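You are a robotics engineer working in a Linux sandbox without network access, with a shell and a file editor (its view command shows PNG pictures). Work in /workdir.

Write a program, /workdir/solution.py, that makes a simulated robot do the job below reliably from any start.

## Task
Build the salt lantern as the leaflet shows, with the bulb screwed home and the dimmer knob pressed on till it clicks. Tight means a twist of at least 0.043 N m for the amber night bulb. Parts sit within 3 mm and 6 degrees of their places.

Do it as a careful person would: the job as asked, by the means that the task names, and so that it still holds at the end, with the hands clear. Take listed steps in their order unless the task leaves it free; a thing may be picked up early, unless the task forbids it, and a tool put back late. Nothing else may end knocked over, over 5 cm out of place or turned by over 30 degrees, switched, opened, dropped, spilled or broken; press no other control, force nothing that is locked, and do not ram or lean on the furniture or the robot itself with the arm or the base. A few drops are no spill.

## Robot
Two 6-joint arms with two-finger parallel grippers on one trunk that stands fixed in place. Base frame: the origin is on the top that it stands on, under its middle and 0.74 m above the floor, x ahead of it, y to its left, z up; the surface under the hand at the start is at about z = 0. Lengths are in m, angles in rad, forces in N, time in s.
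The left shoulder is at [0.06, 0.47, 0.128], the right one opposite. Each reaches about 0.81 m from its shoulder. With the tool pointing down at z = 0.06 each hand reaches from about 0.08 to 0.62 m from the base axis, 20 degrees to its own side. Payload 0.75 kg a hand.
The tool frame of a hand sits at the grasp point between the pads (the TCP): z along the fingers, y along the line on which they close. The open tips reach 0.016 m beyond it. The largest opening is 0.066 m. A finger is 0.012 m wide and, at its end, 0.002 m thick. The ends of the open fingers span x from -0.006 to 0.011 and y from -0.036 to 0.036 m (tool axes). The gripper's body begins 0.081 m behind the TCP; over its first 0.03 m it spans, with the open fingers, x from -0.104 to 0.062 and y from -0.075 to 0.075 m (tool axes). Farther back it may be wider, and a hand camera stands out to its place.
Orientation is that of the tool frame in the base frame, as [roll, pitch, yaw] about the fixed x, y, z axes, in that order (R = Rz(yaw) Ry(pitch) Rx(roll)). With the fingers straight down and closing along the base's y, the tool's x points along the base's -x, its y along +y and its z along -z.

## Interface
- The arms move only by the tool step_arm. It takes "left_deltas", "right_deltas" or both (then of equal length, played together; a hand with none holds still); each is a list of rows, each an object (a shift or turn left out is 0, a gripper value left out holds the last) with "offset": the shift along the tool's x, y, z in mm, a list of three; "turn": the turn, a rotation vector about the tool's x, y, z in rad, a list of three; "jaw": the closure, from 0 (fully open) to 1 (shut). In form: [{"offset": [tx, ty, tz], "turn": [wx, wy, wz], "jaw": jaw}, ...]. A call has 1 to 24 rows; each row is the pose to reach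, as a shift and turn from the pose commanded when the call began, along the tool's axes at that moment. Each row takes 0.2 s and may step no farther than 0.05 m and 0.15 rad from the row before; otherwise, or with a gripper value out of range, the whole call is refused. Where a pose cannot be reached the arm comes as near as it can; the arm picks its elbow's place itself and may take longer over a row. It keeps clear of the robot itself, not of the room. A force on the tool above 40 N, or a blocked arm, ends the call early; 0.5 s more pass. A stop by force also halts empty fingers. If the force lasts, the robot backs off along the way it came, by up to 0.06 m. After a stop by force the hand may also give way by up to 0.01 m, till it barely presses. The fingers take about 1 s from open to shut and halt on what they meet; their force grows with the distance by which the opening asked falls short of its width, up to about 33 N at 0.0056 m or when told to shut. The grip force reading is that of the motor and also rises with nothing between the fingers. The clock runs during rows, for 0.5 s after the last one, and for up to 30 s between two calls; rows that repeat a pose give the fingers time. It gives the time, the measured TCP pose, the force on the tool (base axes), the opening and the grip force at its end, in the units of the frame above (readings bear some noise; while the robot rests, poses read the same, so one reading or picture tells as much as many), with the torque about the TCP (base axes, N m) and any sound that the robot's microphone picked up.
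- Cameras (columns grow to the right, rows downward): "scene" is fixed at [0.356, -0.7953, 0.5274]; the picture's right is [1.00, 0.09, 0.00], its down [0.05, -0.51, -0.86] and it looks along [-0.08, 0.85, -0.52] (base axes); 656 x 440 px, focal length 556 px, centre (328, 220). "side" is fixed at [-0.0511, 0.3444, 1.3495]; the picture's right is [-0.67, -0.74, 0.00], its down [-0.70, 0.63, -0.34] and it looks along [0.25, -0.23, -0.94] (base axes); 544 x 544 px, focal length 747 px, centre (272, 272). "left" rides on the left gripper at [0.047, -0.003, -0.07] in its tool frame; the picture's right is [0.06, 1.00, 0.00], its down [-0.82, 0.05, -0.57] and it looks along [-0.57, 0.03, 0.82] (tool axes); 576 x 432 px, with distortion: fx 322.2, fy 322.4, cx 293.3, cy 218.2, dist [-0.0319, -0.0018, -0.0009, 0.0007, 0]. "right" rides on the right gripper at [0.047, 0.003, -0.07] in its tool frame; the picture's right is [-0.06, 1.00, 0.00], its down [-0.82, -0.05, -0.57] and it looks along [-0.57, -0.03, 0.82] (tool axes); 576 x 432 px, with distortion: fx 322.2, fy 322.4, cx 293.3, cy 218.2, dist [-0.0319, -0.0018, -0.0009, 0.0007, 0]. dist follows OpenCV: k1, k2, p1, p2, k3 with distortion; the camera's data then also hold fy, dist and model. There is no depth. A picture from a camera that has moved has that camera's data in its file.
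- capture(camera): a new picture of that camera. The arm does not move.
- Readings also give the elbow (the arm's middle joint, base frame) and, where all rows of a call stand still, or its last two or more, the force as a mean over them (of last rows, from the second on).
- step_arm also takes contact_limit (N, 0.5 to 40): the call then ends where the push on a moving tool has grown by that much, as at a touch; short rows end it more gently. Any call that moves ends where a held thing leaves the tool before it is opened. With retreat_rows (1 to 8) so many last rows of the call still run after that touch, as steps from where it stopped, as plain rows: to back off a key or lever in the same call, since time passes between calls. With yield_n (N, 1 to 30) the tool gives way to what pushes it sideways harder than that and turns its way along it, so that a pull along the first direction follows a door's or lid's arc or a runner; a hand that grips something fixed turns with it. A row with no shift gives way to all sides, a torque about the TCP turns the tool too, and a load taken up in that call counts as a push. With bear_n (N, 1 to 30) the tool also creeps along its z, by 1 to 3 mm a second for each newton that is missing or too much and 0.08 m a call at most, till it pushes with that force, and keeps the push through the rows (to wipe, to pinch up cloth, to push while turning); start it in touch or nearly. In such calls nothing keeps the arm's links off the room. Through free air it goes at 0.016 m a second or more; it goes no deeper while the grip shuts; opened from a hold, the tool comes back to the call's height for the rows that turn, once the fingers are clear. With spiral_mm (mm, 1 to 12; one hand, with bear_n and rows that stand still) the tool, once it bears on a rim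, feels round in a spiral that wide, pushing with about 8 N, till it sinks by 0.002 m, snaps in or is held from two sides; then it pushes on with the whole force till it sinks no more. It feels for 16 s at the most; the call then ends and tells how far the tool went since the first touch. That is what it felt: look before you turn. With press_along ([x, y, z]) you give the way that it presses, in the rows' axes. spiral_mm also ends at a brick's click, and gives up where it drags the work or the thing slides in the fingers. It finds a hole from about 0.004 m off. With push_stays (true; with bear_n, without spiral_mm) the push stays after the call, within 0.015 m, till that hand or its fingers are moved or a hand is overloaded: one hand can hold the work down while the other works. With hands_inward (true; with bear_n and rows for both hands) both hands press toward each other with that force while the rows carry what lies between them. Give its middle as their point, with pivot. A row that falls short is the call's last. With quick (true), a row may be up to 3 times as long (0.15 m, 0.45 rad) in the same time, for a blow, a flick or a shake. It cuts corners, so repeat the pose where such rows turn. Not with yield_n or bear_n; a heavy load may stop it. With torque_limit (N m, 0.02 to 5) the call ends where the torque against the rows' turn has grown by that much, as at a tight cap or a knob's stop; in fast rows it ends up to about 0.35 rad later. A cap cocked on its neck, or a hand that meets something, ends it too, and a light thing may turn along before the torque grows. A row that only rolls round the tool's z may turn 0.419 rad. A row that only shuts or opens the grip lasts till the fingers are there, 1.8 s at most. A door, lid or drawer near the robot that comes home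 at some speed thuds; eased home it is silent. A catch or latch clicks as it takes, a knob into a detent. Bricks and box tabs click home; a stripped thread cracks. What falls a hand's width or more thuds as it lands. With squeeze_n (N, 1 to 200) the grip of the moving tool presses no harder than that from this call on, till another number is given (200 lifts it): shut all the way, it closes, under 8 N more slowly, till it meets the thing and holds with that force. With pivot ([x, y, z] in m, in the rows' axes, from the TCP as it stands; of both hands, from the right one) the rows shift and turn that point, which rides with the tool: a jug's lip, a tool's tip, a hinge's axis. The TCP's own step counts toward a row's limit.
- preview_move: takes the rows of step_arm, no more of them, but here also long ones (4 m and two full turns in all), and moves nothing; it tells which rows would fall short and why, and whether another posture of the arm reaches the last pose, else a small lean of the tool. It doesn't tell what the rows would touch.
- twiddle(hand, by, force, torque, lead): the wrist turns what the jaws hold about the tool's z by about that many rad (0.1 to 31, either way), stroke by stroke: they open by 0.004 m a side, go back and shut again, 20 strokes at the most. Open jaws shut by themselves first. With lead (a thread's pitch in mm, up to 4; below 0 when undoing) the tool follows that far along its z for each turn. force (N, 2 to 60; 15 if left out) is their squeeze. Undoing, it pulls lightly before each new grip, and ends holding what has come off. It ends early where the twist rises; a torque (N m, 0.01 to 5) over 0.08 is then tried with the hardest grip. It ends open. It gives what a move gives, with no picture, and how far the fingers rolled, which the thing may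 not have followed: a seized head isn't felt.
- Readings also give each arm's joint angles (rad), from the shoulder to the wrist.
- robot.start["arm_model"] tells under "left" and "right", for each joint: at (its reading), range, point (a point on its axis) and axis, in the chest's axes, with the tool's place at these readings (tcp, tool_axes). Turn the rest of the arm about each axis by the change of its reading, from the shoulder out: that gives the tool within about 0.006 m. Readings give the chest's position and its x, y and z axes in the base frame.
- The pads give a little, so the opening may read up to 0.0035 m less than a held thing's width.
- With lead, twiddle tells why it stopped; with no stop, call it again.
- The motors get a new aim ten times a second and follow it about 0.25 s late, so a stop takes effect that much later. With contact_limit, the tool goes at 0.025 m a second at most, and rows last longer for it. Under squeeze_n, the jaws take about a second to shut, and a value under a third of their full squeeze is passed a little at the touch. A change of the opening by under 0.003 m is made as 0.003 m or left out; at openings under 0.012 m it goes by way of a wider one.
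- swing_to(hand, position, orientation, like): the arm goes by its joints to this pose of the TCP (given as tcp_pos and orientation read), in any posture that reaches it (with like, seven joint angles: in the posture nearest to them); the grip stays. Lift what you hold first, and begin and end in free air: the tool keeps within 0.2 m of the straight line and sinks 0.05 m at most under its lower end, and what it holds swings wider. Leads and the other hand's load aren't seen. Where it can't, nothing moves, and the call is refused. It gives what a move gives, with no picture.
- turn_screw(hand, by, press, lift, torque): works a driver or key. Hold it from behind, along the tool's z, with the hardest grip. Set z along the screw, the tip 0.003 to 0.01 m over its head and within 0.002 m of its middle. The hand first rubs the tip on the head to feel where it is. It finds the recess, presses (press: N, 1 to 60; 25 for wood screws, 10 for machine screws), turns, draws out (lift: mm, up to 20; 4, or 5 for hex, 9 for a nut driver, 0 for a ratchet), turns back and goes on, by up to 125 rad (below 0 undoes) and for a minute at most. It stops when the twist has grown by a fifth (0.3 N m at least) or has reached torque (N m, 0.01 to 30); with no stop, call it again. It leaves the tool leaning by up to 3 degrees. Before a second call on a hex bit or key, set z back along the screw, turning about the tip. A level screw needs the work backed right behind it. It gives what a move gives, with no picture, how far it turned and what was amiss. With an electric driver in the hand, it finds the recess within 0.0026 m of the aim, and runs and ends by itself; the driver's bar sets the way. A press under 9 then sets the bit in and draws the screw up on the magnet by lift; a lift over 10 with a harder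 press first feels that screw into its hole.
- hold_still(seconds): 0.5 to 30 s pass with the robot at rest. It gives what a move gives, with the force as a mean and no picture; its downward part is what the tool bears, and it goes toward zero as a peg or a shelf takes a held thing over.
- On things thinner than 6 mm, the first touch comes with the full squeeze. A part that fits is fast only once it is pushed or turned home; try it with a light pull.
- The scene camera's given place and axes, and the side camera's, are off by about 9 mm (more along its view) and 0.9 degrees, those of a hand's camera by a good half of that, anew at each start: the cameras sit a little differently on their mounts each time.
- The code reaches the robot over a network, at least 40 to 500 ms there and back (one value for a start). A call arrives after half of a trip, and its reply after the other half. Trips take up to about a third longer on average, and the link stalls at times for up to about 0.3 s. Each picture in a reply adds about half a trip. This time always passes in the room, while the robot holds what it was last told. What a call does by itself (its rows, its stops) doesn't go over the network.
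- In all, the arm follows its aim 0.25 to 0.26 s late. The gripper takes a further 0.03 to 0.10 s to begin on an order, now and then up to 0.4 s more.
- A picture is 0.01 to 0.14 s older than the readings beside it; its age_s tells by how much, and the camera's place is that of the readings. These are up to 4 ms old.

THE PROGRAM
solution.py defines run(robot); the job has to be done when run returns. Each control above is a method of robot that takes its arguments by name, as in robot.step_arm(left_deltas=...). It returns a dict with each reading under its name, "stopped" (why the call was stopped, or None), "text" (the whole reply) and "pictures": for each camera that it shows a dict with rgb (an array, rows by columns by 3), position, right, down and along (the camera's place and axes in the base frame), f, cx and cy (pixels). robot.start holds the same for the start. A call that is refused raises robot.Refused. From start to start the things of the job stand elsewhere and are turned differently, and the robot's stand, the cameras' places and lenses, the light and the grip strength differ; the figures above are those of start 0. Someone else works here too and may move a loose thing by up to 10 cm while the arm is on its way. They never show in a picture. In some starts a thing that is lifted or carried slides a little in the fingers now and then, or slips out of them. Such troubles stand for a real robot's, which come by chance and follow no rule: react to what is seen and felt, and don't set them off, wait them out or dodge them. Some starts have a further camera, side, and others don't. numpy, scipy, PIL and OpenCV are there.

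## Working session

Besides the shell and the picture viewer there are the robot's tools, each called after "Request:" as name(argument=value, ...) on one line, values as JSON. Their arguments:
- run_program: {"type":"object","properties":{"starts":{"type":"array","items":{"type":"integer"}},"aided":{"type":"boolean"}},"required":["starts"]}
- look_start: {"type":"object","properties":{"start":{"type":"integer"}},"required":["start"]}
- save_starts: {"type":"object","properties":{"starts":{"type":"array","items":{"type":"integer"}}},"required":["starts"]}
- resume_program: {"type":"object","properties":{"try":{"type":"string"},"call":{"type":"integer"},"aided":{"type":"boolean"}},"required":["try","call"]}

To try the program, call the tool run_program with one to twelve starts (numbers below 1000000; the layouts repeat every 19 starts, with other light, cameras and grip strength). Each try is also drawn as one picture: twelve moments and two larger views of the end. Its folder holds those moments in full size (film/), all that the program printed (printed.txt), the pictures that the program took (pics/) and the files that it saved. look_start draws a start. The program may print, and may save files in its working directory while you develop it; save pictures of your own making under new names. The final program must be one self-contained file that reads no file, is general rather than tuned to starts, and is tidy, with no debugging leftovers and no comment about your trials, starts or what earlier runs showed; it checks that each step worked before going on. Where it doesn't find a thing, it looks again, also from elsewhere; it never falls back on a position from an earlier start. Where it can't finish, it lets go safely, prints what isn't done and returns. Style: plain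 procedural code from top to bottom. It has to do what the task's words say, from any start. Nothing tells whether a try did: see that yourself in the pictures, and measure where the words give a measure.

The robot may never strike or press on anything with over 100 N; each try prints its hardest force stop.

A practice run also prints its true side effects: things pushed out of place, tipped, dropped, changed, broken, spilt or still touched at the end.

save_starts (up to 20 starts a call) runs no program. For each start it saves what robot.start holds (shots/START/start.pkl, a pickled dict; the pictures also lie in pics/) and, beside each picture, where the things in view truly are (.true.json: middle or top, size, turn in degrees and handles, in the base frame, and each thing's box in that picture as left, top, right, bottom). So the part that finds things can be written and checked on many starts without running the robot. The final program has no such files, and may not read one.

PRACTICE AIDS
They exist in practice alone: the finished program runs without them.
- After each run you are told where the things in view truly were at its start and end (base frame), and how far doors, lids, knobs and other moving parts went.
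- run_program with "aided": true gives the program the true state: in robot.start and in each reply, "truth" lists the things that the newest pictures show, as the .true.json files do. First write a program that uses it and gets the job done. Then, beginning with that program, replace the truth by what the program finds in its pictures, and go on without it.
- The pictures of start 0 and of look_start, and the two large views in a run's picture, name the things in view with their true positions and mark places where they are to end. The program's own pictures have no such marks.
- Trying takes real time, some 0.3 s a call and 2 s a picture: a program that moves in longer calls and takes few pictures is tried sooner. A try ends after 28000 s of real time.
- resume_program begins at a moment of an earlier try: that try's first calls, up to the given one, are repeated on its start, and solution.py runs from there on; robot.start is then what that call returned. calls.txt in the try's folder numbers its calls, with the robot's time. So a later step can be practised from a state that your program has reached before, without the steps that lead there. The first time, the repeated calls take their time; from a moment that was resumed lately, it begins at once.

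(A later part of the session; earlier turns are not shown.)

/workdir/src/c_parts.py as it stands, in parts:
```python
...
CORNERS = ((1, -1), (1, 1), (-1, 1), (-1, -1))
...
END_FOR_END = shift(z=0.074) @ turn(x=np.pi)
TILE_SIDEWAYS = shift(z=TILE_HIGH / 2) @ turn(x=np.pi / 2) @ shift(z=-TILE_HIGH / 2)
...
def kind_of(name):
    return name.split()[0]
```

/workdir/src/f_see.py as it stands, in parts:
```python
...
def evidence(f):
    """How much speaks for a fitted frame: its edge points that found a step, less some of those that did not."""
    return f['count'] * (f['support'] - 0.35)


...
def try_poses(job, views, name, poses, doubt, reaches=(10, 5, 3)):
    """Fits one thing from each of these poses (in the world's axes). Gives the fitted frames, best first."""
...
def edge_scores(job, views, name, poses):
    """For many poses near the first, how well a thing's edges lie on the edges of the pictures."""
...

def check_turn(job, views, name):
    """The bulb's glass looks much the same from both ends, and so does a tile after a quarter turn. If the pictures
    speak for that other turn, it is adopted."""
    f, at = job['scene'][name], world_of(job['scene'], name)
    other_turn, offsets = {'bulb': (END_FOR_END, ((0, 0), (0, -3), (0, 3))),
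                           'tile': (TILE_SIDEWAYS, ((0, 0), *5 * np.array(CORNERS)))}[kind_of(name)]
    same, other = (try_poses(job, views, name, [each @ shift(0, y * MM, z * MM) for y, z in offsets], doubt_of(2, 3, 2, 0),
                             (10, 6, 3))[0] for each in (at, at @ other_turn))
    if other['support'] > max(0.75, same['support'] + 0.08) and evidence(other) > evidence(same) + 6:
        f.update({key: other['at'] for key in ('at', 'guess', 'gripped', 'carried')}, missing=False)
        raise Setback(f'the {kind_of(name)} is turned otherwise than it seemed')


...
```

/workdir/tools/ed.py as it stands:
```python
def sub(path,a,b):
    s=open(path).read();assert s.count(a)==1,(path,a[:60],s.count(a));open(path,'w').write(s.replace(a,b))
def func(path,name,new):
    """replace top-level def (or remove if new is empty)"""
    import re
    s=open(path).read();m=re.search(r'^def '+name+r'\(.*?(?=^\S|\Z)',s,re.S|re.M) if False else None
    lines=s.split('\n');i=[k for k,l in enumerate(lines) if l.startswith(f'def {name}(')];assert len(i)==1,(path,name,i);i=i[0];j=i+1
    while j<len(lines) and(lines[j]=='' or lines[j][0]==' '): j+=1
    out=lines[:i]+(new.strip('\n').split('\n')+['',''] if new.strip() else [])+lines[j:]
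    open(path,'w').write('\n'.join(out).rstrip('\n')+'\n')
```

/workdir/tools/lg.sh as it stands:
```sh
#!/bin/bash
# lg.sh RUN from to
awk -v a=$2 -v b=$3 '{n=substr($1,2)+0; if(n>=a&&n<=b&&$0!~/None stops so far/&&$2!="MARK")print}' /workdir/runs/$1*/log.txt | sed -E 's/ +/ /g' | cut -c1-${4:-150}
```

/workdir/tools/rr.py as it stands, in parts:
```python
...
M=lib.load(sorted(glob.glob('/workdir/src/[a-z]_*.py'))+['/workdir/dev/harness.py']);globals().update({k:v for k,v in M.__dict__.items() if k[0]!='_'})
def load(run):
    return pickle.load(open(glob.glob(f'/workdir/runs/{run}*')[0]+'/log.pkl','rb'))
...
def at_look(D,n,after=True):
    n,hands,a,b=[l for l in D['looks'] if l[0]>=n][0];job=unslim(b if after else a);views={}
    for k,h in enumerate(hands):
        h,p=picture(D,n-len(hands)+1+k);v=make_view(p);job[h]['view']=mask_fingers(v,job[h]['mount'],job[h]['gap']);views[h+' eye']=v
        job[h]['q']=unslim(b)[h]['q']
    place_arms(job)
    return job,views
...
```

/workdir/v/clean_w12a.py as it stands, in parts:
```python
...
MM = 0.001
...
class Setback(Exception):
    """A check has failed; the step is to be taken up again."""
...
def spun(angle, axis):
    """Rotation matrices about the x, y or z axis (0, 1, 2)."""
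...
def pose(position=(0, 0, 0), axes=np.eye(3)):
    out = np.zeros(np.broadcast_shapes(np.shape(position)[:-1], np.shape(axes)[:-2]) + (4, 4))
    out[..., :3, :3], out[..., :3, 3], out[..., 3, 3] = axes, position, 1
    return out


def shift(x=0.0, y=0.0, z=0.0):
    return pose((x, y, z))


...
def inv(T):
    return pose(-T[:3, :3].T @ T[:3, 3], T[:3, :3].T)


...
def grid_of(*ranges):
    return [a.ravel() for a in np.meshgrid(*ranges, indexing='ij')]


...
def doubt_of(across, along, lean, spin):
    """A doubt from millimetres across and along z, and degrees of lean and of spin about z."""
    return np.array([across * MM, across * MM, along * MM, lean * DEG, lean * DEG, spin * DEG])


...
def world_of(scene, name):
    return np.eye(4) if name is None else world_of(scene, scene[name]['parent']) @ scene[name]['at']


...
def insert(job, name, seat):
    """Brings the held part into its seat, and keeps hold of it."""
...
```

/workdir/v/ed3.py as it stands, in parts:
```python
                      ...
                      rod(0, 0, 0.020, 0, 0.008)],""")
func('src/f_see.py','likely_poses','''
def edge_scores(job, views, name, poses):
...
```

```bash
cd /workdir && cat src/h_grip.py
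```

```text
# ---------------------------------------------------------------- choosing a grip

PAD = np.array([0.002, 0.0, 0.008])
TIP = np.array([0.0025, 0.0, 0.016])
DOWN = np.diag([-1.0, 1.0, -1.0])
WIDTH = {'knob': 0.026, 'reflector': 0.052, 'bulb': 0.026, 'post': 0.026, 'tile': 0.012, 'roof': 0.0515, 'dome': 0.054}
OPENING = {'knob': 0.046, 'reflector': WIDEST, 'bulb': 0.039, 'post': 0.044, 'tile': 0.024, 'roof': 0.063, 'dome': WIDEST}
WAIST = {'knob': 0.012, 'reflector': 0.0105, 'dome': 0.018, 'bulb': 0.026}
DEPTHS = ((0.0, 0.044), (0.4, 0.030), (1.0, 0.018))
ROUND = flat(0.0, 0.0, 0.0, np.arange(24) * 15 * DEG)


def grip(point, bearing, tilt):
    """The tool's pose, in a part's axes, with the pads at the point. With tilt above 0 the camera is uppermost."""
    return pose(point, spun(bearing, 2) @ DOWN @ spun(tilt * DEG, 1)) @ pose(-PAD)


def post_grip(high, k, tilt):
    """The pads lie beside the groove that they would else sink into."""
    return grip((-0.005 * (1 - k % 2), 0.005 * (k % 2), high), k * np.pi / 2, tilt)


def grips_of(kind):
    """Pairs of a cost and a grip with which a part can be built in."""
    if kind in ('knob', 'reflector', 'dome'):
        return [((t / 25) ** 2, grip((0, 0, WAIST[kind] + abs(t) * 0.02 * MM), 0, t)) for t in range(-40, 41, 10)]
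    if kind == 'bulb':
        return [(cost, pose((0, 0, high + PAD[2]), DOWN)) for cost, high in ((0.0, 0.041), (0.8, 0.045))]
    if kind == 'post':
        return [((t / 30) ** 2 + cost, post_grip(POST_HIGH - down, k, t))
                for cost, down in DEPTHS for k in range(4) for t in range(-50, 51, 10)]
    if kind == 'tile':
        return [((t / 30) ** 2 + cost, grip((0, 0, TILE_HIGH - down), side * np.pi / 2, t))
                for cost, down in DEPTHS for side in (-1, 1) for t in range(-40, 41, 10)]
    return [((t / 20) ** 2, turn(z=k * np.pi / 2) @ grip((0, 0.0473, 0.0095), side, t))
            for k in range(4) for side in (0, np.pi) for t in range(-30, 31, 10)]


def any_grips(kind):
    """Pairs of a cost and a grip with which a part can be taken up however it lies, and be handed over."""
    tilts = range(-165, 181, 15)
    if kind in LOOSE:
        heights = ((0.0, WAIST[kind]), (0.6, 0.042))[:1 + (kind == 'bulb')]
        return [(cost + 150 * out, grip((0, 0, high), 0, t) @ shift(z=-out))
                for cost, high in heights for out in (0, 0.0035) for t in tilts]
    if kind == 'post':
        return [(abs(z - 0.04) * 15, post_grip(z, k, t))
                for z in (0.02, 0.04, 0.065, 0.095) for k in range(4) for t in tilts]
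    if kind == 'tile':
        return [(0.0, grip((0, 0, TILE_HIGH / 2), side * np.pi / 2, t) @ shift(z=-out))
                for out in (0.01, 0.03) for side in (-1, 1) for t in tilts]
    return [(cost, over @ hold) for cost, hold in grips_of(kind) for over in (np.eye(4), shift(z=ROOF_HIGH) @ turn(x=np.pi))]


def fits_hand(kind, hold):
    """Whether the part keeps clear of the gripper's body and the camera in this grip."""
    solids = np.array([np.r_[s[:3], np.eye(3).ravel(), s[3:]] for s in SHAPES[kind]['solids']])
    return (depth_to(solids, apply(hold, BODY_BALLS[:, :3])) - BODY_BALLS[:, 3]).min() > 0.007


def depth_of(kind, hold):
    """How far the part reaches back between the fingers, from their tips."""
    solids = SHAPES[kind]['solids']
    rims = np.vstack([solids[:, :3] + solids[:, 3:6] * corner for corner in np.column_stack(grid_of(*[(-1, 1)] * 3))])
    return float(np.clip(0.016 - apply(inv(hold), rims)[:, 2].min(), 0.015, 0.06))


def reach_cost(job, hand, tools, rise):
    """The strain of tool poses together with that of the same poses raised, and drawn back."""
    low, high, back = (joints_to(job, hand, poses) for poses in (tools, shift(z=rise) @ tools, tools @ shift(z=-0.06)))
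    return (strain_of(low) + 0.5 * strain_of(high) + 0.3 * np.minimum(strain_of(back), 12)
            + np.where(np.abs(low - high).max(-1) > 0.3 + 8 * rise, np.inf, 0))


def cheapest_clear(job, hand, tools, costs, rise, solids, balls, limit=np.inf):
    """Of these tool poses, the cost and index of the best one that the hand can come down to without touching."""
    best = (limit, None)
    for i in np.argsort(costs):
        if costs[i] >= best[0]:
            break
        way = np.array([tools[i], shift(z=0.006) @ tools[i], shift(z=rise / 2) @ tools[i], shift(z=rise) @ tools[i],
                        tools[i] @ shift(z=-0.02), tools[i] @ shift(z=-0.04), tools[i] @ shift(z=-0.06)])
        room = clearances(job, hand, joints_to(job, hand, way), solids, balls)
        total = costs[i] + 4 * max(0, 1 - room[1:].min() / 0.009) ** 2
        if room.min() > 0 and total < best[0]:
            best = (total, i)
    return best


def fixed_obstacles(job, hand, name):
    return obstacles(job, hand, [n for n in job['scene'] if n == name or kind_of(chain(job['scene'], n)[-1]) in HANDS])


def spins_of(kind):
    return ROUND if kind in LOOSE else ROUND[:1]


def takes_of(job, name, hand, grips):
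    """The costs of the grips that fit, the grips, the part's equal turns, and the cost of reaching each at each turn."""
    kind, at = kind_of(name), world_of(job['scene'], name)
    spins = spins_of(kind)
    base, holds = (np.array(column) for column in zip(*[g for g in grips if fits_hand(kind, g[1])]))
    tools = at @ spins @ holds[:, None]
    before = tools @ np.array([[shift(z=-depth_of(kind, hold) - 0.012)] for hold in holds])
    slant = np.abs(tools[..., 2, 1])
    costs = reach_cost(job, hand, tools, 0.03) + 3 * slant
    for failed in job['failed grips']:
        costs += 3 * (np.abs(tools - failed) < (0.2, 0.2, 0.2, 0.015)).all((2, 3))
    possible = (slant < (0.75 if kind == 'tile' else 0.6)) & (tools[..., 2, 2] < -0.3)
    possible &= np.isfinite(strain_of(joints_to(job, hand, before)))
    return base, holds, spins, np.where(possible, costs, np.inf)


def plan_grip(job, name, seats, rise):
    """The cost, hand and grip that take a part from where it is to one of the seats (poses in the world's axes).
    The grip is in the part's axes."""
    kind, at = kind_of(name), world_of(job['scene'], name)
    best = (np.inf, None, None)
    for hand in HANDS:
        solids, balls = fixed_obstacles(job, hand, name), hand_balls(OPENING[kind], WIDTH[kind])
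        base, holds, spins, take_costs = takes_of(job, name, hand, grips_of(kind))
        put_costs = reach_cost(job, hand, seats @ holds[:, None], rise)
        least = base + take_costs.min(1) + put_costs.min(1)
        for g in np.argsort(least):
            if least[g] >= best[0]:
                break
            take, i = cheapest_clear(job, hand, at @ spins @ holds[g], take_costs[g], 0.03, solids, balls)
            if i is not None:
                costs = base[g] + take + put_costs[g]
                total, j = cheapest_clear(job, hand, seats @ holds[g], costs, rise, solids, balls, best[0])
                if j is not None:
                    best = (total, hand, spins[i] @ holds[g])
    return best


def final_grips(job, name, hand, seats, rise):
    """Pairs of a cost and a grip with which this hand can bring a part to one of the seats."""
    kind = kind_of(name)
    solids, balls = fixed_obstacles(job, hand, name), hand_balls(OPENING[kind], WIDTH[kind])
    found = []
    for base, hold in grips_of(kind):
        if fits_hand(kind, hold):
            costs = base + reach_cost(job, hand, seats @ hold, rise)
            cost, j = cheapest_clear(job, hand, seats @ hold, costs, rise, solids, balls)
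            if j is not None:
                found.append((cost, hold))
    return sorted(found, key=lambda pair: pair[0])[:30]


def room_between(kind, first, second):
    """How near two hands come when one takes a part, with the second grip, from the other."""
    def swept(hold, gap, backs):
        balls = hand_balls(gap)
        return np.vstack([np.c_[apply(hold @ shift(z=-back), balls[:, :3]), balls[:, 3]] for back in backs])

    gaps = []
    for staying, moving in ((first, second), (second, first)):
        a, b = swept(staying, WIDTH[kind], (0,)), swept(moving, OPENING[kind], (0, 0.012, 0.03, 0.06))
        gaps.append((np.linalg.norm(a[:, None, :3] - b[:, :3], axis=2) - a[:, 3:] - b[:, 3]).min())
    return min(gaps)


def plan_handover(job, name, giver, first, grips):
    """The cost, the giver's tool pose and the taker's grip (one of these) for passing a part on in the air."""
    kind, taker = kind_of(name), OTHER[giver]
    options = []
    for cost, hold in grips:
        for spin in spins_of(kind)[::2]:
            room = room_between(kind, first, spin @ hold)
            if room > 0.0005:
                options.append((cost + 6 * max(0, 1 - room / 0.009) ** 2, spin @ hold))
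    if not options:
        return np.inf, None, None
    x, y, z, bearing, lean, roll = grid_of((0.21, 0.28, 0.35), (-0.1, 0.0, 0.1), (0.15, 0.21, 0.28),
                                           np.arange(-4, 5) * 20 * DEG, np.arange(6) * 20 * DEG, np.arange(12) * 30 * DEG)
    bearing = bearing + np.arctan2(y - SHOULDER[taker][1], x - SHOULDER[taker][0])
    tools = pose(np.c_[x, y, z], spun(bearing, 2) @ spun(np.pi - lean, 1) @ spun(roll, 2))
    costs = 8 * z + lean ** 2 + sum(strain_of(joints_to(job, taker, tools @ shift(z=-back))) for back in (0, 0.06))
    tools, costs = tools[np.argsort(costs)[:6000]], np.sort(costs)[:6000]
    solids = fixed_obstacles(job, giver, name)
    best = (np.inf, None, None)
    for cost, hold in sorted(options, key=lambda pair: pair[0])[:8]:
        others = tools @ inv(hold) @ first
        totals = cost + costs + sum(strain_of(joints_to(job, giver, others @ shift(z=-back))) for back in (0, 0.06))
        apart = WRIST_TO_TCP * (others[:, 1, 2] - tools[:, 1, 2]) * np.sign(SHOULDER[taker][1])
        totals[apart < 0.12] = np.inf
        for some in np.array_split(np.argsort(totals)[:600], 12):
            if totals[some[0]] >= best[0]:
                break
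            for hand, poses, grasp in ((taker, tools, hold), (giver, others, first)):
                balls = np.vstack([hand_balls(OPENING[kind]), part_balls(kind, inv(grasp))])
                for back in (0, 0.045, 0.09):
                    room = clearances(job, hand, joints_to(job, hand, poses[some] @ shift(z=-back)), solids, balls)
                    totals[some[room < 0.025 - back / 10]] = np.inf
            i = some[np.argmin(totals[some])]
            if totals[i] < best[0]:
                best = (totals[i], others[i], hold)
    return best


def can_pass(kind, first, second):
    return any(first[:3, 2] @ hold[:3, 2] > -0.6 and room_between(kind, first, hold) > 0.005
               for hold in spins_of(kind)[::6] @ second)


def one_step_back(kind, grips):
    """From each hand's pairs of a cost and a grip, those from which a part can be handed over to one of them."""
    found = {}
    for hand in HANDS:
        later = grips[OTHER[hand]][:8]
        pairs = [(7 + base + next((cost for cost, then in later if can_pass(kind, hold, then)), np.inf), hold)
                 for base, hold in any_grips(kind) if later and fits_hand(kind, hold)]
        found[hand] = sorted([pair for pair in pairs if np.isfinite(pair[0])], key=lambda pair: pair[0])
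    return found


def plan_passing(job, name, starts, seats, rise):
    """The best first handover toward a grip that suits a seat, at once or after one or two more. Starts are triples of
    a cost, a hand and its grip, cheapest first. Gives the whole cost, the start's index, the giver's tool pose and
    the taker's grip."""
    grips = {hand: final_grips(job, name, hand, seats, rise) for hand in HANDS}
    best = (np.inf, 0, None, None)
    for more in range(3):
        for i, (cost, giver, first) in enumerate(starts):
            if cost + 2 + 7 * more < best[0]:
                passing, tool, hold = plan_handover(job, name, giver, first, grips[OTHER[giver]])
                if cost + passing < best[0]:
                    best = (cost + passing, i, tool, hold)
        if more == 2 or best[0] < starts[0][0] + 9 + 7 * more:
            return best
        grips = one_step_back(kind_of(name), grips)


def ways_to_take(job, name):
    """Triples of a cost, a hand and a grip with which a part can be taken up as it lies, cheapest first."""
    kind, at = kind_of(name), world_of(job['scene'], name)
    found = []
    for hand in HANDS:
        solids, balls = fixed_obstacles(job, hand, name), hand_balls(OPENING[kind])
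        base, holds, spins, costs = takes_of(job, name, hand, any_grips(kind))
        tools = at @ spins @ holds[:, None]
        costs = costs + base[:, None] + 2 * (1 + tools[..., 2, 2])
        for g in np.argsort(costs.min(1))[:40]:
            cost, i = cheapest_clear(job, hand, tools[g], costs[g], 0.03, solids, balls)
            if i is not None:
                found.append((cost, hand, spins[i] @ holds[g]))
    return sorted(found, key=lambda way: way[0])


def plan_relay(job, name, seats, rise):
    """The cost, hand and grip for taking a part up so that it can be handed on till it can be brought to a seat."""
    ways = ways_to_take(job, name)
    if not ways:
        return np.inf, None, None
    cost, i, _, _ = plan_passing(job, name, ways, seats, rise)
    return (min(cost, 40), *ways[i][1:])


def plan_seat(job, name, seats, rise):
    """The cost and index of the seat that suits the grip on a held part best; the index is None if none does."""
    hand = job['scene'][name]['parent']
    tools = shift(z=0.004) @ seats @ inv(job['scene'][name]['at'])
    return cheapest_clear(job, hand, tools, reach_cost(job, hand, tools, rise), rise, fixed_obstacles(job, hand, name),
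                          hand_balls(job[hand]['gap'], min(WIDEST, job[hand]['gap'] + 0.012)))


def seats_of(kind, k=0):
    """Where a part belongs, in the plinth's axes, in all its equal turns; and the height over that at which it first
    meets what takes it."""
    quarter = turn(z=k * np.pi / 2)
    roof = POST_HIGH - HOLE_DEEP
    return {'knob': (shift(y=SHAFT_AT) @ ROUND, SHAFT_HIGH),
            'reflector': (ROUND, SOCKET_HIGH),
            'bulb': (shift(z=SOCKET_HIGH - 0.014) @ ROUND, 0.014),
            'post': (quarter @ shift(POST_REACH, -POST_REACH, -HOLE_DEEP) @ ROUND[:1], HOLE_DEEP),
            'tile': (quarter @ shift(0.0562) @ ROUND[::12], roof),
            'roof': (shift(z=roof) @ ROUND[::6], 0.010),
            'dome': (shift(z=roof + ROOF_HIGH - 0.008) @ ROUND, 0.008)}[kind]
```

```bash
cd /workdir && cat src/g_hunt.py; tools/lg.sh 040_start219 480 700 200 | head -150
```

```text
# ---------------------------------------------------------------- finding a part that has fallen
# A shot is a camera's pose with its view. A fallen part may lie in any attitude, so several shots are used at once.

BOXES = {'post': (0.013, 0.013, POST_HIGH / 2), 'tile': (0.006, 0.045, TILE_HIGH / 2), 'roof': (0.073, 0.073, ROOF_HIGH / 2)}


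def still_life(job, shots):
    """A copy of the job without the arms and the lost parts, with the shots as cameras; and their views."""
    scene = {name: dict(f) for name, f in job['scene'].items()
             if kind_of(chain(job['scene'], name)[-1]) not in HANDS and not (name in PARTS and is_lost(job, name))}
    scene.update({f'shot {k}': frame(camera) for k, (camera, _) in enumerate(shots)})
    return {**job, 'scene': scene}, {f'shot {k}': view for k, (_, view) in enumerate(shots)}


def unexplained(scene, eye, view):
    """The view with the edges of the known things, and all of the leaflet, blotted out."""
    blind, back = view['blind'].copy(), inv(world_of(scene, eye))
    for name, (points, pixels, normals) in visible_edges(scene, eye, view).items():
        along = normals[:, ::-1] * (1, -1) * 0.0025 * view['focal'][0] / apply(back @ world_of(scene, name), points)[:, 2:]
        cv2.polylines(blind, np.int32(np.rint(np.stack([pixels - along, pixels + along], 1))), False, 1, 4)
    sheet = apply(back @ world_of(scene, 'leaflet'), SHAPES['leaflet']['edges'][:, :3])
    if (sheet[:, 2] > 0.03).any():
        cv2.fillConvexPoly(blind, cv2.convexHull(np.int32(project(view, sheet[sheet[:, 2] > 0.03]))), 1)
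    return {**{key: value for key, value in view.items() if isinstance(key, str)}, 'blind': blind}


def long_edges(view, count):
    """The ends, in pixels, of the longest straight edges that are not blotted out."""
    planes = cv2.split(np.uint8(np.clip(view['image'], 0, 255)))
    lines = [cv2.createLineSegmentDetector().detect(plane)[0] for plane in (planes[0], planes[2])]
    ends = np.vstack([np.zeros((1, 2, 2))] + [found.reshape(-1, 2, 2) for found in lines if found is not None])
    pixels = ends[:, :1] + np.linspace(0, 1, 12)[:, None] * (ends[:, 1:] - ends[:, :1])
    way = np.broadcast_to(ends[:, 1:] - ends[:, :1], pixels.shape)
    scores = np.linalg.norm(way[:, 0], axis=1) * edge_score(view, pixels, way[..., ::-1] * (1, -1), 3)
    return ends[best_few(scores, ends.mean(1), 4, count)]


def clearness(shot, points, tangents, slack):
    """How clear an edge each of these points (world's axes) lies on."""
    camera, view = shot
    pixels = project(view, apply(inv(camera), points))
    way = project(view, apply(inv(camera), points + 0.1 * MM * tangents)) - pixels
    return edge_score(view, pixels[..., None, :], way[..., None, ::-1] * (1, -1), slack)


def edges_in_space(shots):
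    """The two ends of straight edges that the shots agree on."""
    heights = np.column_stack(grid_of(*[np.arange(0.002, 0.16, 0.003)] * 2))[..., None]
    for shot in shots:
        for pixels in long_edges(shot[1], 10):
            ends = on_level(shot[1], shot[0], pixels, heights)
            way = ends[:, 1:] - ends[:, :1]
            points = ends[:, :1] + np.linspace(0, 1, 10)[:, None] * way
            scores = sum(clearness(other, points, unit(way), 3).mean(1) for other in shots if other is not shot)
            scores[np.linalg.norm(way[:, 0], axis=1) > 0.16] = -np.inf
            yield from ends[best_few(scores - heights.sum(1)[:, 0], heights[..., 0], 0.008, 2)]


def box_guesses(kind, shots):
    """Poses of a post, a tile or the roof that have one of its long edges on an edge of the shots, with their scores."""
    half = np.array(BOXES[kind])
    rows = prism(rectangle(0, 0, 2 * half[0], 2 * half[1]), 0, 2 * half[2], 10 * MM)
    tips = [pose(half * (1, 1, 2) - half[axis] * np.eye(3)[axis], np.roll(np.eye(3), 2 - axis, 1))
            for axis in range(3) if half[axis] > 0.04]
    for ends in edges_in_space(shots):
        along, length = unit(ends[1] - ends[0]), np.linalg.norm(ends[1] - ends[0])
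        across = unit(np.cross(along, (0.11, 0.23, 0.97)))
        play = np.clip(half.max() - length / 2, 0, 0.04) + 0.004
        step, roll, flip = grid_of(np.arange(-play, play, 0.003), np.arange(60) * 6 * DEG, (0, np.pi))
        lines = (pose(ends.mean(0), np.column_stack([across, np.cross(along, across), along]))
                 @ flat(0.0, 0.0, step, roll) @ pose(axes=spun(flip, 0)))
        poses = np.vstack([lines @ inv(tip) for tip in tips])
        poses = poses[apply(poses, rows[:, :3])[..., 2].min(1) > -0.004]
        points, axes = apply(poses, rows[:, :3]), np.swapaxes(poses[:, :3, :3], 1, 2)
        scores = np.zeros(len(poses))
        for shot in shots:
            sight = unit(shot[0][:3, 3] - points)
            facing = np.maximum((sight * (rows[:, 6:9] @ axes)).sum(2), (sight * (rows[:, 9:12] @ axes)).sum(2)) > 0.04
            scores += (facing * clearness(shot, points, rows[:, 3:6] @ axes, 3)).sum(1)
        yield from ((scores[i], poses[i]) for i in np.argsort(-scores)[:1])


def box_poses(still, views, kind):
    """The likeliest poses of a post, a tile or the roof, in all the turns that leave its bulk the same."""
    scene, middle = still['scene'], shift(z=BOXES[kind][2])
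    shots = [(world_of(scene, eye), unexplained(scene, eye, view)) for eye, view in views.items()]
    solids = obstacles(still, None)
    guesses = [guess for guess in box_guesses(kind, shots) if depth_to(solids, (guess[1] @ middle)[None, :3, 3])[0] > 0]
    if not guesses:
        return []
    scores, poses = (np.array(column) for column in zip(*guesses))
    turns = [middle @ turn(x=flip) @ turn(z=k * np.pi / 2) @ inv(middle)
             for flip in (0, np.pi)[:1 + (kind != 'tile')] for k in range(4 if kind == 'post' else 1)]
    places = np.c_[(poses @ middle)[:, :3, 3], 0.04 * np.abs(poses[:, :3, 0 if kind == 'tile' else 2])]
    return [poses[i] @ other for i in best_few(scores, places, 0.004, 5) for other in turns]


def round_poses(still, views, kind):
    """The likeliest poses of a round part, in each attitude that it can rest in."""
    poses = []
    for eye, view in views.items():
        camera = world_of(still['scene'], eye)
        for rest in RESTS[kind]:
            points, tangents = outline_of(SHAPES[kind], apply(inv(rest), 0.35 * UP))
            points = apply(rest, points)
            marks = np.c_[points[:, :2], np.full(len(points), points[:, 2].mean()), tangents @ rest[:3, :3].T]
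            yaws = [0.0] if abs(rest[2, 2]) > 0.99 else np.arange(0, 360, 10) * DEG
            for place in search(view, camera, marks[::2], 0.004, yaws, TABLE, 10, cell=1.5 * MM):
                for level in (0.004, RACK_TOP, MAT_TOP + PLINTH_HIGH):
                    at = pose((camera[:3, 3] - place[:3, 3]) * (level - 0.004) / camera[2, 3]) @ place @ rest
                    hues = [hue_share(other, world_of(still['scene'], name), kind, at) for name, other in views.items()]
                    poses.append((np.sum(hues) * (np.sort(hues)[-2] > 0.4), at))
    return [at for hue, at in sorted(poses, key=lambda pair: -pair[0])[:24] if hue]


def hunt(job, name, shots):
    """Enters a lost part if the shots show it."""
    kind = kind_of(name)
    still, views = still_life(job, shots)
    poses = (box_poses if kind in BOXES else round_poses)(still, views, kind)
    solids = obstacles(still, None)
    for f in try_poses(still, views, name, poses, doubt_of(4, 4, 6, 6 * (kind in BOXES)), (8, 4, 3)):
        core = apply(still['scene']['board']['at'] @ f['at'], SHAPES[kind]['solids'][:1, :3])
        if f['support'] > 0.62 and f['count'] > 60 and depth_to(solids, core)[0] > 0:
            at = f['at'] @ TILE_OVER if kind == 'tile' and f['at'][2, 2] < 0 else f['at']
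            put(job, name, unsunk(kind, at), doubt_of(1.5, 1.5, 1.5, 1.5 * (kind in BOXES)))
            job['scene'][name]['fallen'] = True
            return True
    return False


def find_fallen(job, name, last):
    """Looks for a lost part from three sides at a time: first round the point where it was last, then farther off."""
    for x, y in ((0, 0), (0, 0), (-0.12, 0), (0, 0.16), (0, -0.16), (0.1, 0)):
        spots = patch(-0.1, 0.1, -0.1, 0.1, 0.02) + (last[0] + x, last[1] + y, 0)
        hand = 'right' if spots[:, 1].mean() < 0.05 else 'left'
        park(job, OTHER[hand])
        set_jaw(job, hand, WIDEST)
        shots = []
        for heights in ((80, 70, 60), (60, 50, 70), (55, 65, 45)):
            if go_to_look(job, hand, spots, (0.32, 0.28, 0.37), np.array(heights) * DEG, avoid=job['looked from']):
                view = look(job, hand)[hand + ' eye']
                shots.append((world_of(job['scene'], hand + ' eye'), view))
                job['looked from'] = job['looked from'][-3:] + [shots[-1][0][:3, 3]]
        if not is_lost(job, name) or (len(shots) > 1 and hunt(job, name, shots)):
            return True
    return False
[481] PICK dome right tilt 20 z 18
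[484] eye dome [ 0.5 0.3 1.2 -0.3 0. -0. ] 1.00/80
[486] eye dome [ 0. -0. 0.4 -0.1 0. 0. ] 1.00/79
[489] got [-0.8 0. 0.7] F [2. 0.8 7.1] gap 53.0
[491] look ('right',) [False] board:1.00/19 dome:0.97/60
[491] look off slip [-0.1 0.2 0.5 1. -1.9 1.8] 0.97/60
[492] SAYS step_arm stopped in row 6 (right hand): the held thing left the tool; the commanded pose is now the measured one stopped in row 6 (right hand): the held thing left the tool; the commanded p
[492] SETBACK dome the dome slipped out of the fingers
[501] PICK dome right tilt 20 z 18
[504] eye dome [ 0.1 0.2 0.5 -0.2 -0.1 -0. ] 1.00/80
[506] look ('right',) [False] board:0.97/32
[506] eye dome [ 0. -0. 0. -0.1 0.1 -0. ] 1.00/79
[509] got [0.4 0. 0.6] F [0.8 2. 7.7] gap 53.0
[511] look ('right',) [False] board:1.00/20 dome:1.00/61
[511] look off slip [ 0.1 -0.2 0.9 -1.2 -1.4 -1.6] 1.00/61
[512] SAYS step_arm stopped in row 16 (right hand): the held thing left the tool; the commanded pose is now the measured one heard: thud | stopped in row 16 (right hand): the held thing left the tool;
[512] SETBACK dome the dome slipped out of the fingers
[521] PICK dome right tilt -10 z 18
[524] eye dome [-0.5 0.7 2.5 0.3 -0.7 0. ] 0.72/82
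[526] eye dome [ 0.4 0.4 0.2 1.2 -1. 0. ] 0.73/81
[529] got [0.2 0. 0.1] F [ 0.5 -0.3 4.4] gap 53.9
[531] look off slip [ 0.8 -0.1 -1. 3.1 -3.8 0.8] 0.58/62
[535] carry off [ 1.3 -0.8 -1.1 -0.3 -0.2 0.2] F [-1.3 -0.7 -2.5] gap 53.9
[536] carry off [ 0.6 0.3 -0.7 -0.3 -0.1 0. ] F [-2.4 -4.7 -2.6] gap 53.9
[538] look off [ 2.3 -4.9 -8.8 -21.4 -9.2 3.1] slip [ 0.4 -0.3 9. 5.8 18.9 -1.9] 0.58/132
[539] carry off [ 0.2 -0.3 -6.7 -0.3 -0.4 -0.4] F [ 1.9 4.1 -1.2] gap 53.9
[540] carry off [-0.1 -0.7 -0.9 -0.1 0. -0.1] F [-1.4 -4.1 -2.9] gap 53.9
[542] look ('right', 'left') [False, True] board:0.99/104 plinth:0.97/37 dome:0.42/156
[542] look off [-0.2 -0.8 -0.8 -0.1 0.1 -0.1] slip [ 0.4 -0.3 9. 5.8 18.9 -1.9] 0.42/156
[542] SETBACK dome the dome is not seen in the hand
[542] ASIDE dome
[546] look ('right',) [False] dome:0.57/87
[546] look off slip [-1. -0.7 13.2 7.4 22.7 -0.2] 0.57/87
[547] carry off [ 0.5 -0.3 3.1 -0. -0.2 -0.7] F [-0.3 -2.9 10.9] gap 53.9
[549] PICK dome right tilt 10 z 18
[553] eye dome [10.2 -8.2 -1.7 0.8 0.8 0. ] 0.72/80
[555] eye dome [-0.9 1.2 1.6 -0.6 -1.3 0. ] 0.68/78
[558] got [1.1 0. 0.5] F [-0. 0.6 4.5] gap 51.2
[560] look off slip [-3.5 -0.4 2.6 4.9 -4.3 0.3] 0.92/60
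[564] carry off [ 1.2 0.2 -0.9 -0.1 -0.5 -0. ] F [-0.6 -0.8 -3.1] gap 51.2
[565] carry off [ 0.3 0.6 -2.2 -0.1 -0.1 0. ] F [-1.5 -3.6 -1.8] gap 51.2
[567] look off [ 1.4 0.1 15.3 -1. -34. -0.6] slip [ 8.8 0.4 -10. 5.6 -38.1 0. ] 0.56/138
[569] carry off [ 1.9 -0.2 -5.5 -0.3 -0.8 0. ] F [ 2.4 2.9 -2.5] gap 51.2
[570] carry off [ 0.7 -0. -1.1 -0. -0.1 -0.4] F [-1.5 -2.7 -1.1] gap 51.2
[572] look off [ 5.8 -0.4 -1.2 -0.7 -23. -0.2] slip [ 9.3 -0.2 -7.8 6.1 -61.1 -0.8] 0.65/141
[574] carry off [ 0.2 0.7 -1.7 -0. -0.4 0. ] F [-0. 0.1 -0.2] gap 51.2
[575] carry off [ 2.5 0.4 -0.7 -1.5 0.1 -0.7] F [0. 0.4 2.9] gap 51.2
[577] look ('right', 'left') [False, True] board:1.00/57 post3:0.73/37 plinth:0.99/75 dome:0.64/157
[577] look off [ 8.2 1.2 1.7 -0.8 -14.7 -2. ] slip [ 10.8 0.1 -9.1 4.6 -75.9 -0.8] 0.64/157
[577] SETBACK dome the dome cannot be brought over its place
[580] look ('right',) [False] dome:0.75/73
[580] look off slip [ 10.8 0. -9.1 4.5 -75.4 -5.1] 0.75/73
[580] PICK dome left tilt 10 z 18
[584] eye dome [ 0.2 0.6 -1.4 -0.6 -0.9 0. ] 0.55/73
[586] eye dome [-1. -0.6 -3.5 -0.9 -0.6 0. ] 0.63/75
[586] SETBACK dome what lies there does not look like the dome
[592] look off slip [ 10.9 0.2 -9.2 4.2 -76.5 -5.9] 0.78/73
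[592] PICK dome left tilt 10 z 18
[596] eye dome [ 0.8 0.3 0.7 -0.2 -1.3 0. ] 0.62/80
[598] eye dome [ 0.2 0.3 -0.7 0.6 -0.4 -0. ] 0.62/74
[598] SETBACK dome what lies there does not look like the dome
[598] ASIDE dome
[603] look off slip [ 10.8 0.1 -9.6 4.5 -76.4 -6.9] 0.82/73
[604] carry off [ 2.2 0.3 -0.2 -0.1 0. -0. ] F [ 0.4 -0.5 5. ] gap 51.2
[606] PICK dome right tilt 20 z 18
[610] eye dome [ 0.9 0.4 -1.2 0.1 0.2 0. ] 0.49/80
[612] eye dome [ 0. -0.1 0.3 0.1 -0. -0. ] 0.52/79
[612] SETBACK dome what lies there does not look like the dome
[615] PICK dome right tilt 20 z 18
[619] eye dome [ 0.3 -0.9 0. 0.3 0.1 0. ] 0.55/80
[621] eye dome [-0.1 -0.1 -0.1 0.1 -0.1 -0. ] 0.51/79
[621] SETBACK dome what lies there does not look like the dome
[624] PICK dome right tilt 40 z 19
[628] eye dome [ 0.3 -0.1 0.9 1.2 -0.4 -0. ] 0.49/81
[630] eye dome [-3.4 0.8 -5. 3.5 -0.2 0. ] 0.62/80
[630] SETBACK dome what lies there does not look like the dome
[631] END cpu 121.11
```

```bash
cd /workdir && cat src/g_find.py; cat tools/build.py; ls dev 2>/dev/null; ls tools
```

```text
# ---------------------------------------------------------------- finding the loose parts

LOOSE = ('dome', 'reflector', 'bulb', 'knob')
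LYING = shift(-0.030, 0, 0.013) @ turn(y=np.pi / 2)
RESTS = {'knob': [shift(), shift(z=0.016) @ turn(x=np.pi), shift(-0.008, 0, 0.0129) @ turn(y=np.pi / 2)],
         'reflector': [shift(), shift(z=0.012) @ turn(x=np.pi)], 'bulb': [LYING], 'dome': [shift()],
         'post': [shift()] + [shift(-0.060, 0, 0.013) @ turn(y=np.pi / 2) @ turn(z=k * np.pi / 2) for k in range(4)],
         'tile': [shift(), shift(-0.050, 0, 0.006) @ turn(y=np.pi / 2)],
         'roof': [shift(), shift(z=ROOF_HIGH) @ turn(x=np.pi)]}
TABLE = (-0.02, 0.66, -0.58, 0.45)


def loose_marks(name):
    """The outline of a part from above, over the place where it rests."""
    if name == 'bulb':
        side = [(z - 0.030, r) for r, z in BULB_GLASS]
        return pit(side + [(x, -y) for x, y in reversed(side)], 0.013, 3 * MM)
    rings = {'dome': [(0.018, 0.027, 40)], 'knob': [(0.016, 0.0125, 24)],
             'reflector': [(0.012, 0.026, 40), (0.012, 0.022, 20), (0.004, 0.011, 20)]}[name]
    return np.vstack([circle(0, 0, *ring) for ring in rings])


def patch_of(view, camera, name, at):
    """A mask of a round part's patch in the picture."""
    pixels = project(view, apply(inv(camera) @ at, SHAPES[name]['turned'][0][0]))
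    mask = np.zeros_like(view['blind'])
    return cv2.fillConvexPoly(mask, cv2.convexHull(np.int32(np.rint(np.clip(pixels, -999, 999)))), 1)


def hue_share(view, camera, name, at):
    """The share of a part's patch in the picture that has its colour (salmon for the dome, else yellow) or glares."""
    inside = (cv2.erode(patch_of(view, camera, name, at), None) > 0) & (view['blind'] == 0)
    red, green, blue = np.log(view['image'][inside] + 6).T
    if not len(red):
        return 0.0
    salmon = (red - green > 0.28) & (green - blue < 1.6 * (red - green))
    return np.mean(salmon if name == 'dome' else (green - blue > 0.42) & ~salmon | (green > np.log(235)))


def level_at(job, point):
    """The height of what lies under a point, and how far the point is inside the mat's edge."""
    scene = job['scene']
    if 'plinth' in scene:
        x, y, _ = apply(inv(world_of(scene, 'plinth')), point)
        if abs(x) < 0.082 and abs(y + 0.018) < 0.1:
            return MAT_TOP + PLINTH_HIGH, 1.0
    x, y, _ = apply(inv(scene['board']['at']), point)
    inside = min(0.140 - abs(x), 0.420 - abs(y))
    return MAT_TOP * (inside > 0), inside


def resting(job, name, at):
    """A pose found for a part, set down on what lies under it, and the doubt about that."""
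    middle = apply(at, (0, 0, 0.030 if name == 'bulb' else 0))
    level, inside = level_at(job, middle)
    astride = -0.025 < inside < 0.008
    if name == 'bulb':
        return (flat(*middle[:2], level, np.arctan2(at[1, 2], at[0, 2])) @ LYING,
                np.array([(3 if astride else 0.7) * MM, 5 * MM, 5 * MM, 15 * DEG, (8 if astride else 2) * DEG, 0]))
    if astride:
        return shift(*middle[:2], 0.004), doubt_of(5, 2, 7, 0)
    return shift(*middle[:2], level), doubt_of(5, 0.5, 1, 0)


def is_taken(job, point):
    """Whether one of the known things, other than the loose parts, fills this place."""
    others = [name for name, f in job['scene'].items() if name in (*LOOSE, 'room', 'leaflet') or f.get('missing')]
    return depth_to(obstacles(job, None, others), point[None])[0] < 0.003


def look_alikes(job, hand, view, name):
    """The fitted frames of all that looks like this loose part in a picture."""
    eye = hand + ' eye'
    camera, board = world_of(job['scene'], eye), job['scene']['board']['at']
    yaws = np.arange(0, 360, 7.5) * DEG if name == 'bulb' else [0.0]
    for place in search(view, camera, loose_marks(name), 0.004, yaws, TABLE, 14, cell=1.5 * MM):
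        at, doubt = resting(job, name, place @ LYING if name == 'bulb' else place)
        middle = apply(at, (0, 0, 0.036 if name == 'bulb' else 0.009))
        if hue_share(view, camera, name, at) > 0.3 and not is_taken(job, middle):
            f = try_poses(job, {eye: view}, name, [at, at @ END_FOR_END] if name == 'bulb' else [at], doubt, (6, 4, 3))[0]
            if f['support'] > 0.6 and hue_share(view, camera, name, board @ f['at']) > 0.45:
                yield f


def spot_parts(job, hand, view):
    """Enters the lost loose parts that a picture shows well. Of all that fit one patch, the most evident has it."""
    scene = job['scene']
    camera, board = world_of(scene, hand + ' eye'), scene['board']['at']
    found = [(name, f) for name in LOOSE if name not in job['built'].values() for f in look_alikes(job, hand, view, name)]
    claimed = [patch_of(view, camera, name, world_of(scene, name)) for name in LOOSE if is_known(job, name)]
    for name, f in sorted(found, key=lambda pair: -evidence(pair[1])):
        mask = patch_of(view, camera, name, board @ f['at'])
        if all((mask & other).sum() <= 0.4 * min(mask.sum(), other.sum()) for other in claimed):
            claimed.append(mask)
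            shown = share_seen(job, hand, camera, apply(board @ f['at'], SHAPES[name]['turned'][0][0][::5]))
            if is_lost(job, name) and f['support'] > {'knob': 0.8}.get(name, 0.74) and shown > 0.7:
                note_part(job, name, f)


def note_part(job, name, f):
    put(job, name, unsunk(name, f['at']), f['doubt'], least=np.minimum(f['doubt'], doubt_of(2, 1, 3, 0)))


def find_leaflet(job, hand, view):
    """The leaflet leans beyond the mat. Its edges and its last picture tell where."""
    board = job['scene']['board']['at']
    x, y, yaw = grid_of(np.arange(0.145, 0.2, 0.004), np.arange(-0.15, 0.15, 0.004), np.arange(-4, 5) * DEG)
    poses = board @ flat(x, y, 0.0, yaw)
    rows = SHAPES['leaflet']['edges'][::2]
    seen = inv(world_of(job['scene'], hand + ' eye')) @ poses
    pixels = project(view, apply(seen, rows[:, :3]))
    way = project(view, apply(seen, rows[:, :3] + MM * rows[:, 3:6])) - pixels
    scores = edge_score(view, pixels, way[..., ::-1] * (1, -1), 5)
    picks = best_few(scores, poses[:, :3, 3], 0.012, 6)
    best = try_poses(job, {hand + ' eye': view}, 'leaflet', poses[picks], doubt_of(5, 3, 1, 1.5))[0]
    return best if best['support'] > 0.86 and best['count'] > 110 else None


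def patch(x0, x1, y0, y1, z=0.01):
    return np.column_stack(grid_of(np.linspace(x0, x1, 4), np.linspace(y0, y1, 4), [z]))


def is_known(job, name):
    return name in job['scene'] and not job['scene'][name]['missing']


def is_lost(job, name):
    return not is_known(job, name) and name not in job['built'].values() and name != held_part(job)


def look_over(job, hand, spots, avoid):
    """Looks down on the spots from a new place and enters the lost things that it finds."""
    if not go_to_look(job, hand, spots, (0.36, 0.31, 0.41), np.array([78, 66, 55]) * DEG, avoid=avoid):
        return
    view = look(job, hand)[hand + ' eye']
    avoid.append(world_of(job['scene'], hand + ' eye')[:3, 3])
    if is_lost(job, 'plinth'):
        find_plinth(job, hand, view)
    if any(is_lost(job, name) for name in LOOSE):
        spot_parts(job, hand, view)


def find_things(job, names, first=None):
    """Searches the table, beginning round the point first, till the named things are known."""
    board = job['scene']['board']['at']
    patches = [patch(-0.14, 0.12, -0.12, 0.12), patch(-0.24, 0.06, -0.43, -0.17), patch(-0.04, 0.24, -0.45, -0.2),
               patch(-0.29, -0.1, -0.2, 0.1), patch(0.05, 0.22, -0.28, -0.05), patch(-0.29, -0.08, 0.0, 0.3),
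               patch(-0.1, 0.2, 0.05, 0.4)]
    patches = [apply(board, p) for p in patches]
    if first is not None:
        patches = [patch(-0.11, 0.11, -0.11, 0.11) + first * (1, 1, 0)] * 2 + patches
    avoid = []
    for spots in patches * 2:
        if all(is_known(job, name) for name in names):
            break
        hand = 'right' if spots[:, 1].mean() < 0.13 else 'left'
        park(job, OTHER[hand])
        look_over(job, hand, spots, avoid)
    return all(is_known(job, name) for name in names)


def learn_arm(job, hand):
    """Looks at the plinth from several sides, first from afar, so as to learn how the arm's readings are off."""
    spots = apply(world_of(job['scene'], 'plinth'), patch(-0.08, 0.08, -0.1, 0.08, 0.0))
    toward = np.arctan2(*(spots.mean(0) - SHOULDER[hand])[1::-1])
    found = 0
    for distances, heights, bearings in (((0.36, 0.32), (70, 60, 50), (0, -20, 20)),
                                         ((0.30, 0.34), (50, 60), (40, 20, 60)),
                                         ((0.28, 0.32), (45, 55), (-40, -20, -60)),
                                         ((0.26, 0.30), (80, 70, 60), (0, 180, 90, -90)),
                                         ((0.38, 0.34), (55, 45), (20, -20, 0))):
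        if found < 3 and go_to_look(job, hand, spots, distances, np.array(heights) * DEG, toward + np.array(bearings) * DEG):
            look(job, hand)
            found += job[hand]['located']
    return found >= 2


def survey(job):
    """Calibrates the cameras and finds the board, the leaflet, the plinth and the loose parts."""
    scene = job['scene']
    for hand in HANDS:
        renew_aim(job, hand)
        if not calibrate_camera(job, hand):
            park(job, hand)
            calibrate_camera(job, hand)
    park(job, 'left')
    avoid = []
    for y in (-0.1, -0.05, -0.18, 0.0, -0.1):
        if find_board(job, 'right', job['right']['view']):
            break
        go_to_look(job, 'right', patch(0.22, 0.44, y - 0.1, y + 0.1), (0.38, 0.34), np.array([80, 70]) * DEG, avoid=avoid)
        take_view(job, 'right')
        place_arms(job)
        avoid.append(world_of(scene, 'right eye')[:3, 3])
    demand('board' in scene, 'the board is not to be found')
    put(job, 'leaflet', shift(0.160), 0.0)
    scene['leaflet'].update(use=0, margin=0.005, form=leaflet_shape(0.33))
    avoid = []
    spots = on_board(job, *patch(-0.03, 0.12, -0.24, 0.0), *patch(0.15, 0.22, -0.28, -0.03, 0.1))
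    for _ in range(4):
        go_to_look(job, 'right', spots, (0.38, 0.34), np.array([70, 60, 50]) * DEG, np.arange(-1, 4) * 20 * DEG, avoid)
        view = look(job, 'right')['right eye']
        avoid.append(world_of(scene, 'right eye')[:3, 3])
        found = find_leaflet(job, 'right', view)
        if found:
            scene['leaflet'].update(at=found['at'], form=SHAPES['leaflet'])
            break
    find_things(job, ('plinth',) + LOOSE)
    demand(is_known(job, 'plinth'), 'the plinth is not to be found')
    for hand in ('left', 'right'):
        park(job, OTHER[hand])
        demand(learn_arm(job, hand), f'the {hand} camera does not find the kit')
import sys,glob
parts=[open(f).read().rstrip('\n') for f in sorted(glob.glob('/workdir/src/[a-z]_*.py'))]
if len(sys.argv)>1: parts+=[open(f'/workdir/dev/{n}.py').read() for n in ['harness','common']+sys.argv[1:]]
open('/workdir/solution.py','w').write('\n\n\n'.join(parts)+'\n')
compile(open('/workdir/solution.py').read(),'solution.py','exec')
common.py
d1.py
drop.py
e1.py
e10.py
e11.py
e2.py
e3.py
e4.py
e5.py
e6.py
e7.py
e8.py
e9.py
full.py
harness.py
lay.py
res.py
audit.py
b2.py
b_dome.py
base.py
brief.py
build.py
bundle.py
cal.py
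cal2.py
ctl.py
data.py
dbg.py
ed.py
ex.sh
fing.py
g1.py
g2.py
geo.py
kin0.py
kp.py
kp2.py
lg.sh
lib.py
lint.py
measure.py
mont.py
rep.py
rl.sh
rr.py
starts.py
stiff.py
t_aside.py
t_board.py
t_cand.py
t_cand2.py
t_cand3.py
t_cand4.py
t_cover.py
t_dbg.py
t_dome.py
t_dome2.py
t_drops.py
t_held.py
t_leaf.py
t_leaf2.py
t_loose.py
t_map.py
t_pass.py
t_plan.py
t_raise.py
t_raise2.py
t_raise3.py
t_relay.py
t_route.py
t_route2.py
t_side.py
t_tile.py
t_turn.py
t_tw.py
t_watch.py
t_x.py
table.py
trace.py
```

```bash
cd /workdir && cp -r src v/src_w13_before && cat tools/rr.py | head -60 && python3 - <<'E'
import sys;sys.path.insert(0,'tools')
from ed import *
func('src/f_see.py','check_turn','''def dome_poses(job, views):
    """The likeliest poses of the dome near its present place, in whatever attitude."""
    k, middle = np.arange(150), shift(z=0.016)
    attitudes = middle @ pose(axes=spun(2.4 * k, 2) @ spun(np.arccos(1 - k / 74.5), 1)) @ inv(middle)
    shifts = pose(MM * np.column_stack(grid_of(*[(0, -2, 2, -4, 4, -6.5, 6.5, -9, 9)] * 3)))
    poses = shifts @ (world_of(job['scene'], 'dome') @ attitudes)[:, None]
    scores = np.array([edge_scores(job, views, 'dome', some) for some in poses])
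    best = np.argsort(-scores.max(1))[:12]
    return poses[best, scores.argmax(1)[best]]


def check_turn(job, views, name):
    """The bulb looks much the same from both ends, a tile after a quarter turn and the dome from every side. If the
    pictures speak for another turn, it is adopted."""
    f, at, kind = job['scene'][name], world_of(job['scene'], name), kind_of(name)
    doubt, reaches = doubt_of(2, 3, 2, 0), (10, 6, 3)
    if kind == 'dome':
        same = other = try_poses(job, views, name, [at], doubt, reaches)[0]
        if same['support'] < 0.85 and same['count'] > 40:
            other = try_poses(job, views, name, dome_poses(job, views), doubt_of(3, 3, 8, 0), (6, 4, 3))[0]
    else:
        other_turn, offsets = {'bulb': (END_FOR_END, ((0, 0), (0, -3), (0, 3))),
                               'tile': (TILE_SIDEWAYS, ((0, 0), *5 * np.array(CORNERS)))}[kind]
        same, other = (try_poses(job, views, name, [each @ shift(0, y * MM, z * MM) for y, z in offsets], doubt, reaches)[0]
                       for each in (at, at @ other_turn))
    if other['support'] > max(0.75, same['support'] + 0.08) and evidence(other) > evidence(same) + 6:
        f.update({key: other['at'] for key in ('at', 'guess', 'gripped', 'carried')}, missing=False)
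        raise Setback(f'the {kind} is turned otherwise than it seemed')
''')
E
cat > tools/t_dome3.py <<'E'
import sys;sys.path.insert(0,'/workdir/tools')
from rr import *
import time
tilt=lambda T:np.degrees(np.arccos(np.clip(T[2,2],-1,1)))
for run in sys.argv[1:]:
    D=load(run);mk=pickle.load(open(f'/workdir/runs/{run}/marks.pkl','rb'))
    ns=[n for k,(n,b) in mk.items() if k=='roof in']
    if not ns: continue
    n0=min(ns)+6;tot=0
    for l in D['looks']:
        if l[0]<n0: continue
        job,views=at_look(D,l[0]);t=time.time();name='dome'
        if 'dome' not in job['scene']: continue
        tr=[t_ for c in D['calls'] if l[0]-1<=c[0]<=l[0] for t_ in c[3].get('truth',[]) if 'dome' in t_['name']]
        f=job['scene'][name];was=tilt(world_of(job['scene'],name));tot+=1
        try: M.check_turn(job,views,name);ad=False
        except M.Setback: ad=True
        if ad or time.time()-t>1.5:
            print(run[-3:],l[0],len(views),f['parent'][:5],'true',tr[0]['tilt'] if tr else None,f"was {was:.0f} {f['support']:.2f}/{f['count']}",'ADOPT %.0f'%tilt(world_of(job['scene'],name)) if ad else '-',round(time.time()-t,1))
    print(run,tot,'looks')
E
python3 tools/build.py lay full; ls runs | tail -30; nproc
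```

```text
"""offline access to a harness run"""
import sys;sys.path.insert(0,'/workdir/tools')
import lib,glob,pickle,cv2,numpy as np
from mont import mont
import dbg
M=lib.load(sorted(glob.glob('/workdir/src/[a-z]_*.py'))+['/workdir/dev/harness.py']);globals().update({k:v for k,v in M.__dict__.items() if k[0]!='_'})
def load(run):
    return pickle.load(open(glob.glob(f'/workdir/runs/{run}*')[0]+'/log.pkl','rb'))
def picture(D,n):
    c=[c for c in D['calls'] if c[0]==n][0];(h,p),=c[3]['pictures'].items()
    return h,{**p,'rgb':cv2.imdecode(p['png'],1)}
def at_look(D,n,after=True):
    n,hands,a,b=[l for l in D['looks'] if l[0]>=n][0];job=unslim(b if after else a);views={}
    for k,h in enumerate(hands):
        h,p=picture(D,n-len(hands)+1+k);v=make_view(p);job[h]['view']=mask_fingers(v,job[h]['mount'],job[h]['gap']);views[h+' eye']=v
        job[h]['q']=unslim(b)[h]['q']
    place_arms(job)
    return job,views
def show(run,ns,cols=2,scale=1.3,crop=None,dots=True,out='v/a.png'):
    D=load(run);ims=[];lab=[]
    for n in ns or [l[0] for l in D['looks']]:
        job,views=at_look(D,n)
        for e,v in views.items():
            a=dbg.draw(M,job['scene'] if dots else {e:frame(np.eye(4))},e,v,scale)
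            if crop: a=a[int(crop[1]*scale):int(crop[3]*scale),int(crop[0]*scale):int(crop[2]*scale)]
            ims.append(a);lab.append(f'{n} {e}')
    mont(ims,cols,1,out,lab)
if __name__=='__main__':
    import argparse;p=argparse.ArgumentParser();p.add_argument('run');p.add_argument('ns',type=int,nargs='*');p.add_argument('-c',type=int,default=2);p.add_argument('-s',type=float,default=1.2);p.add_argument('-x',type=int,nargs=4);p.add_argument('-n',action='store_true');a=p.parse_args()
    show(a.run,a.ns,a.c,a.s,a.x,not a.n)
037_start119
037_start120
037_start121
037_start122
037_start128
038_start117
039_start200
039_start201
039_start202
039_start203
039_start204
039_start205
039_start206
039_start207
039_start208
039_start209
039_start210
039_start211
040_start212
040_start213
040_start214
040_start215
040_start216
040_start217
040_start218
040_start219
040_start220
040_start221
040_start222
040_start223
2
```

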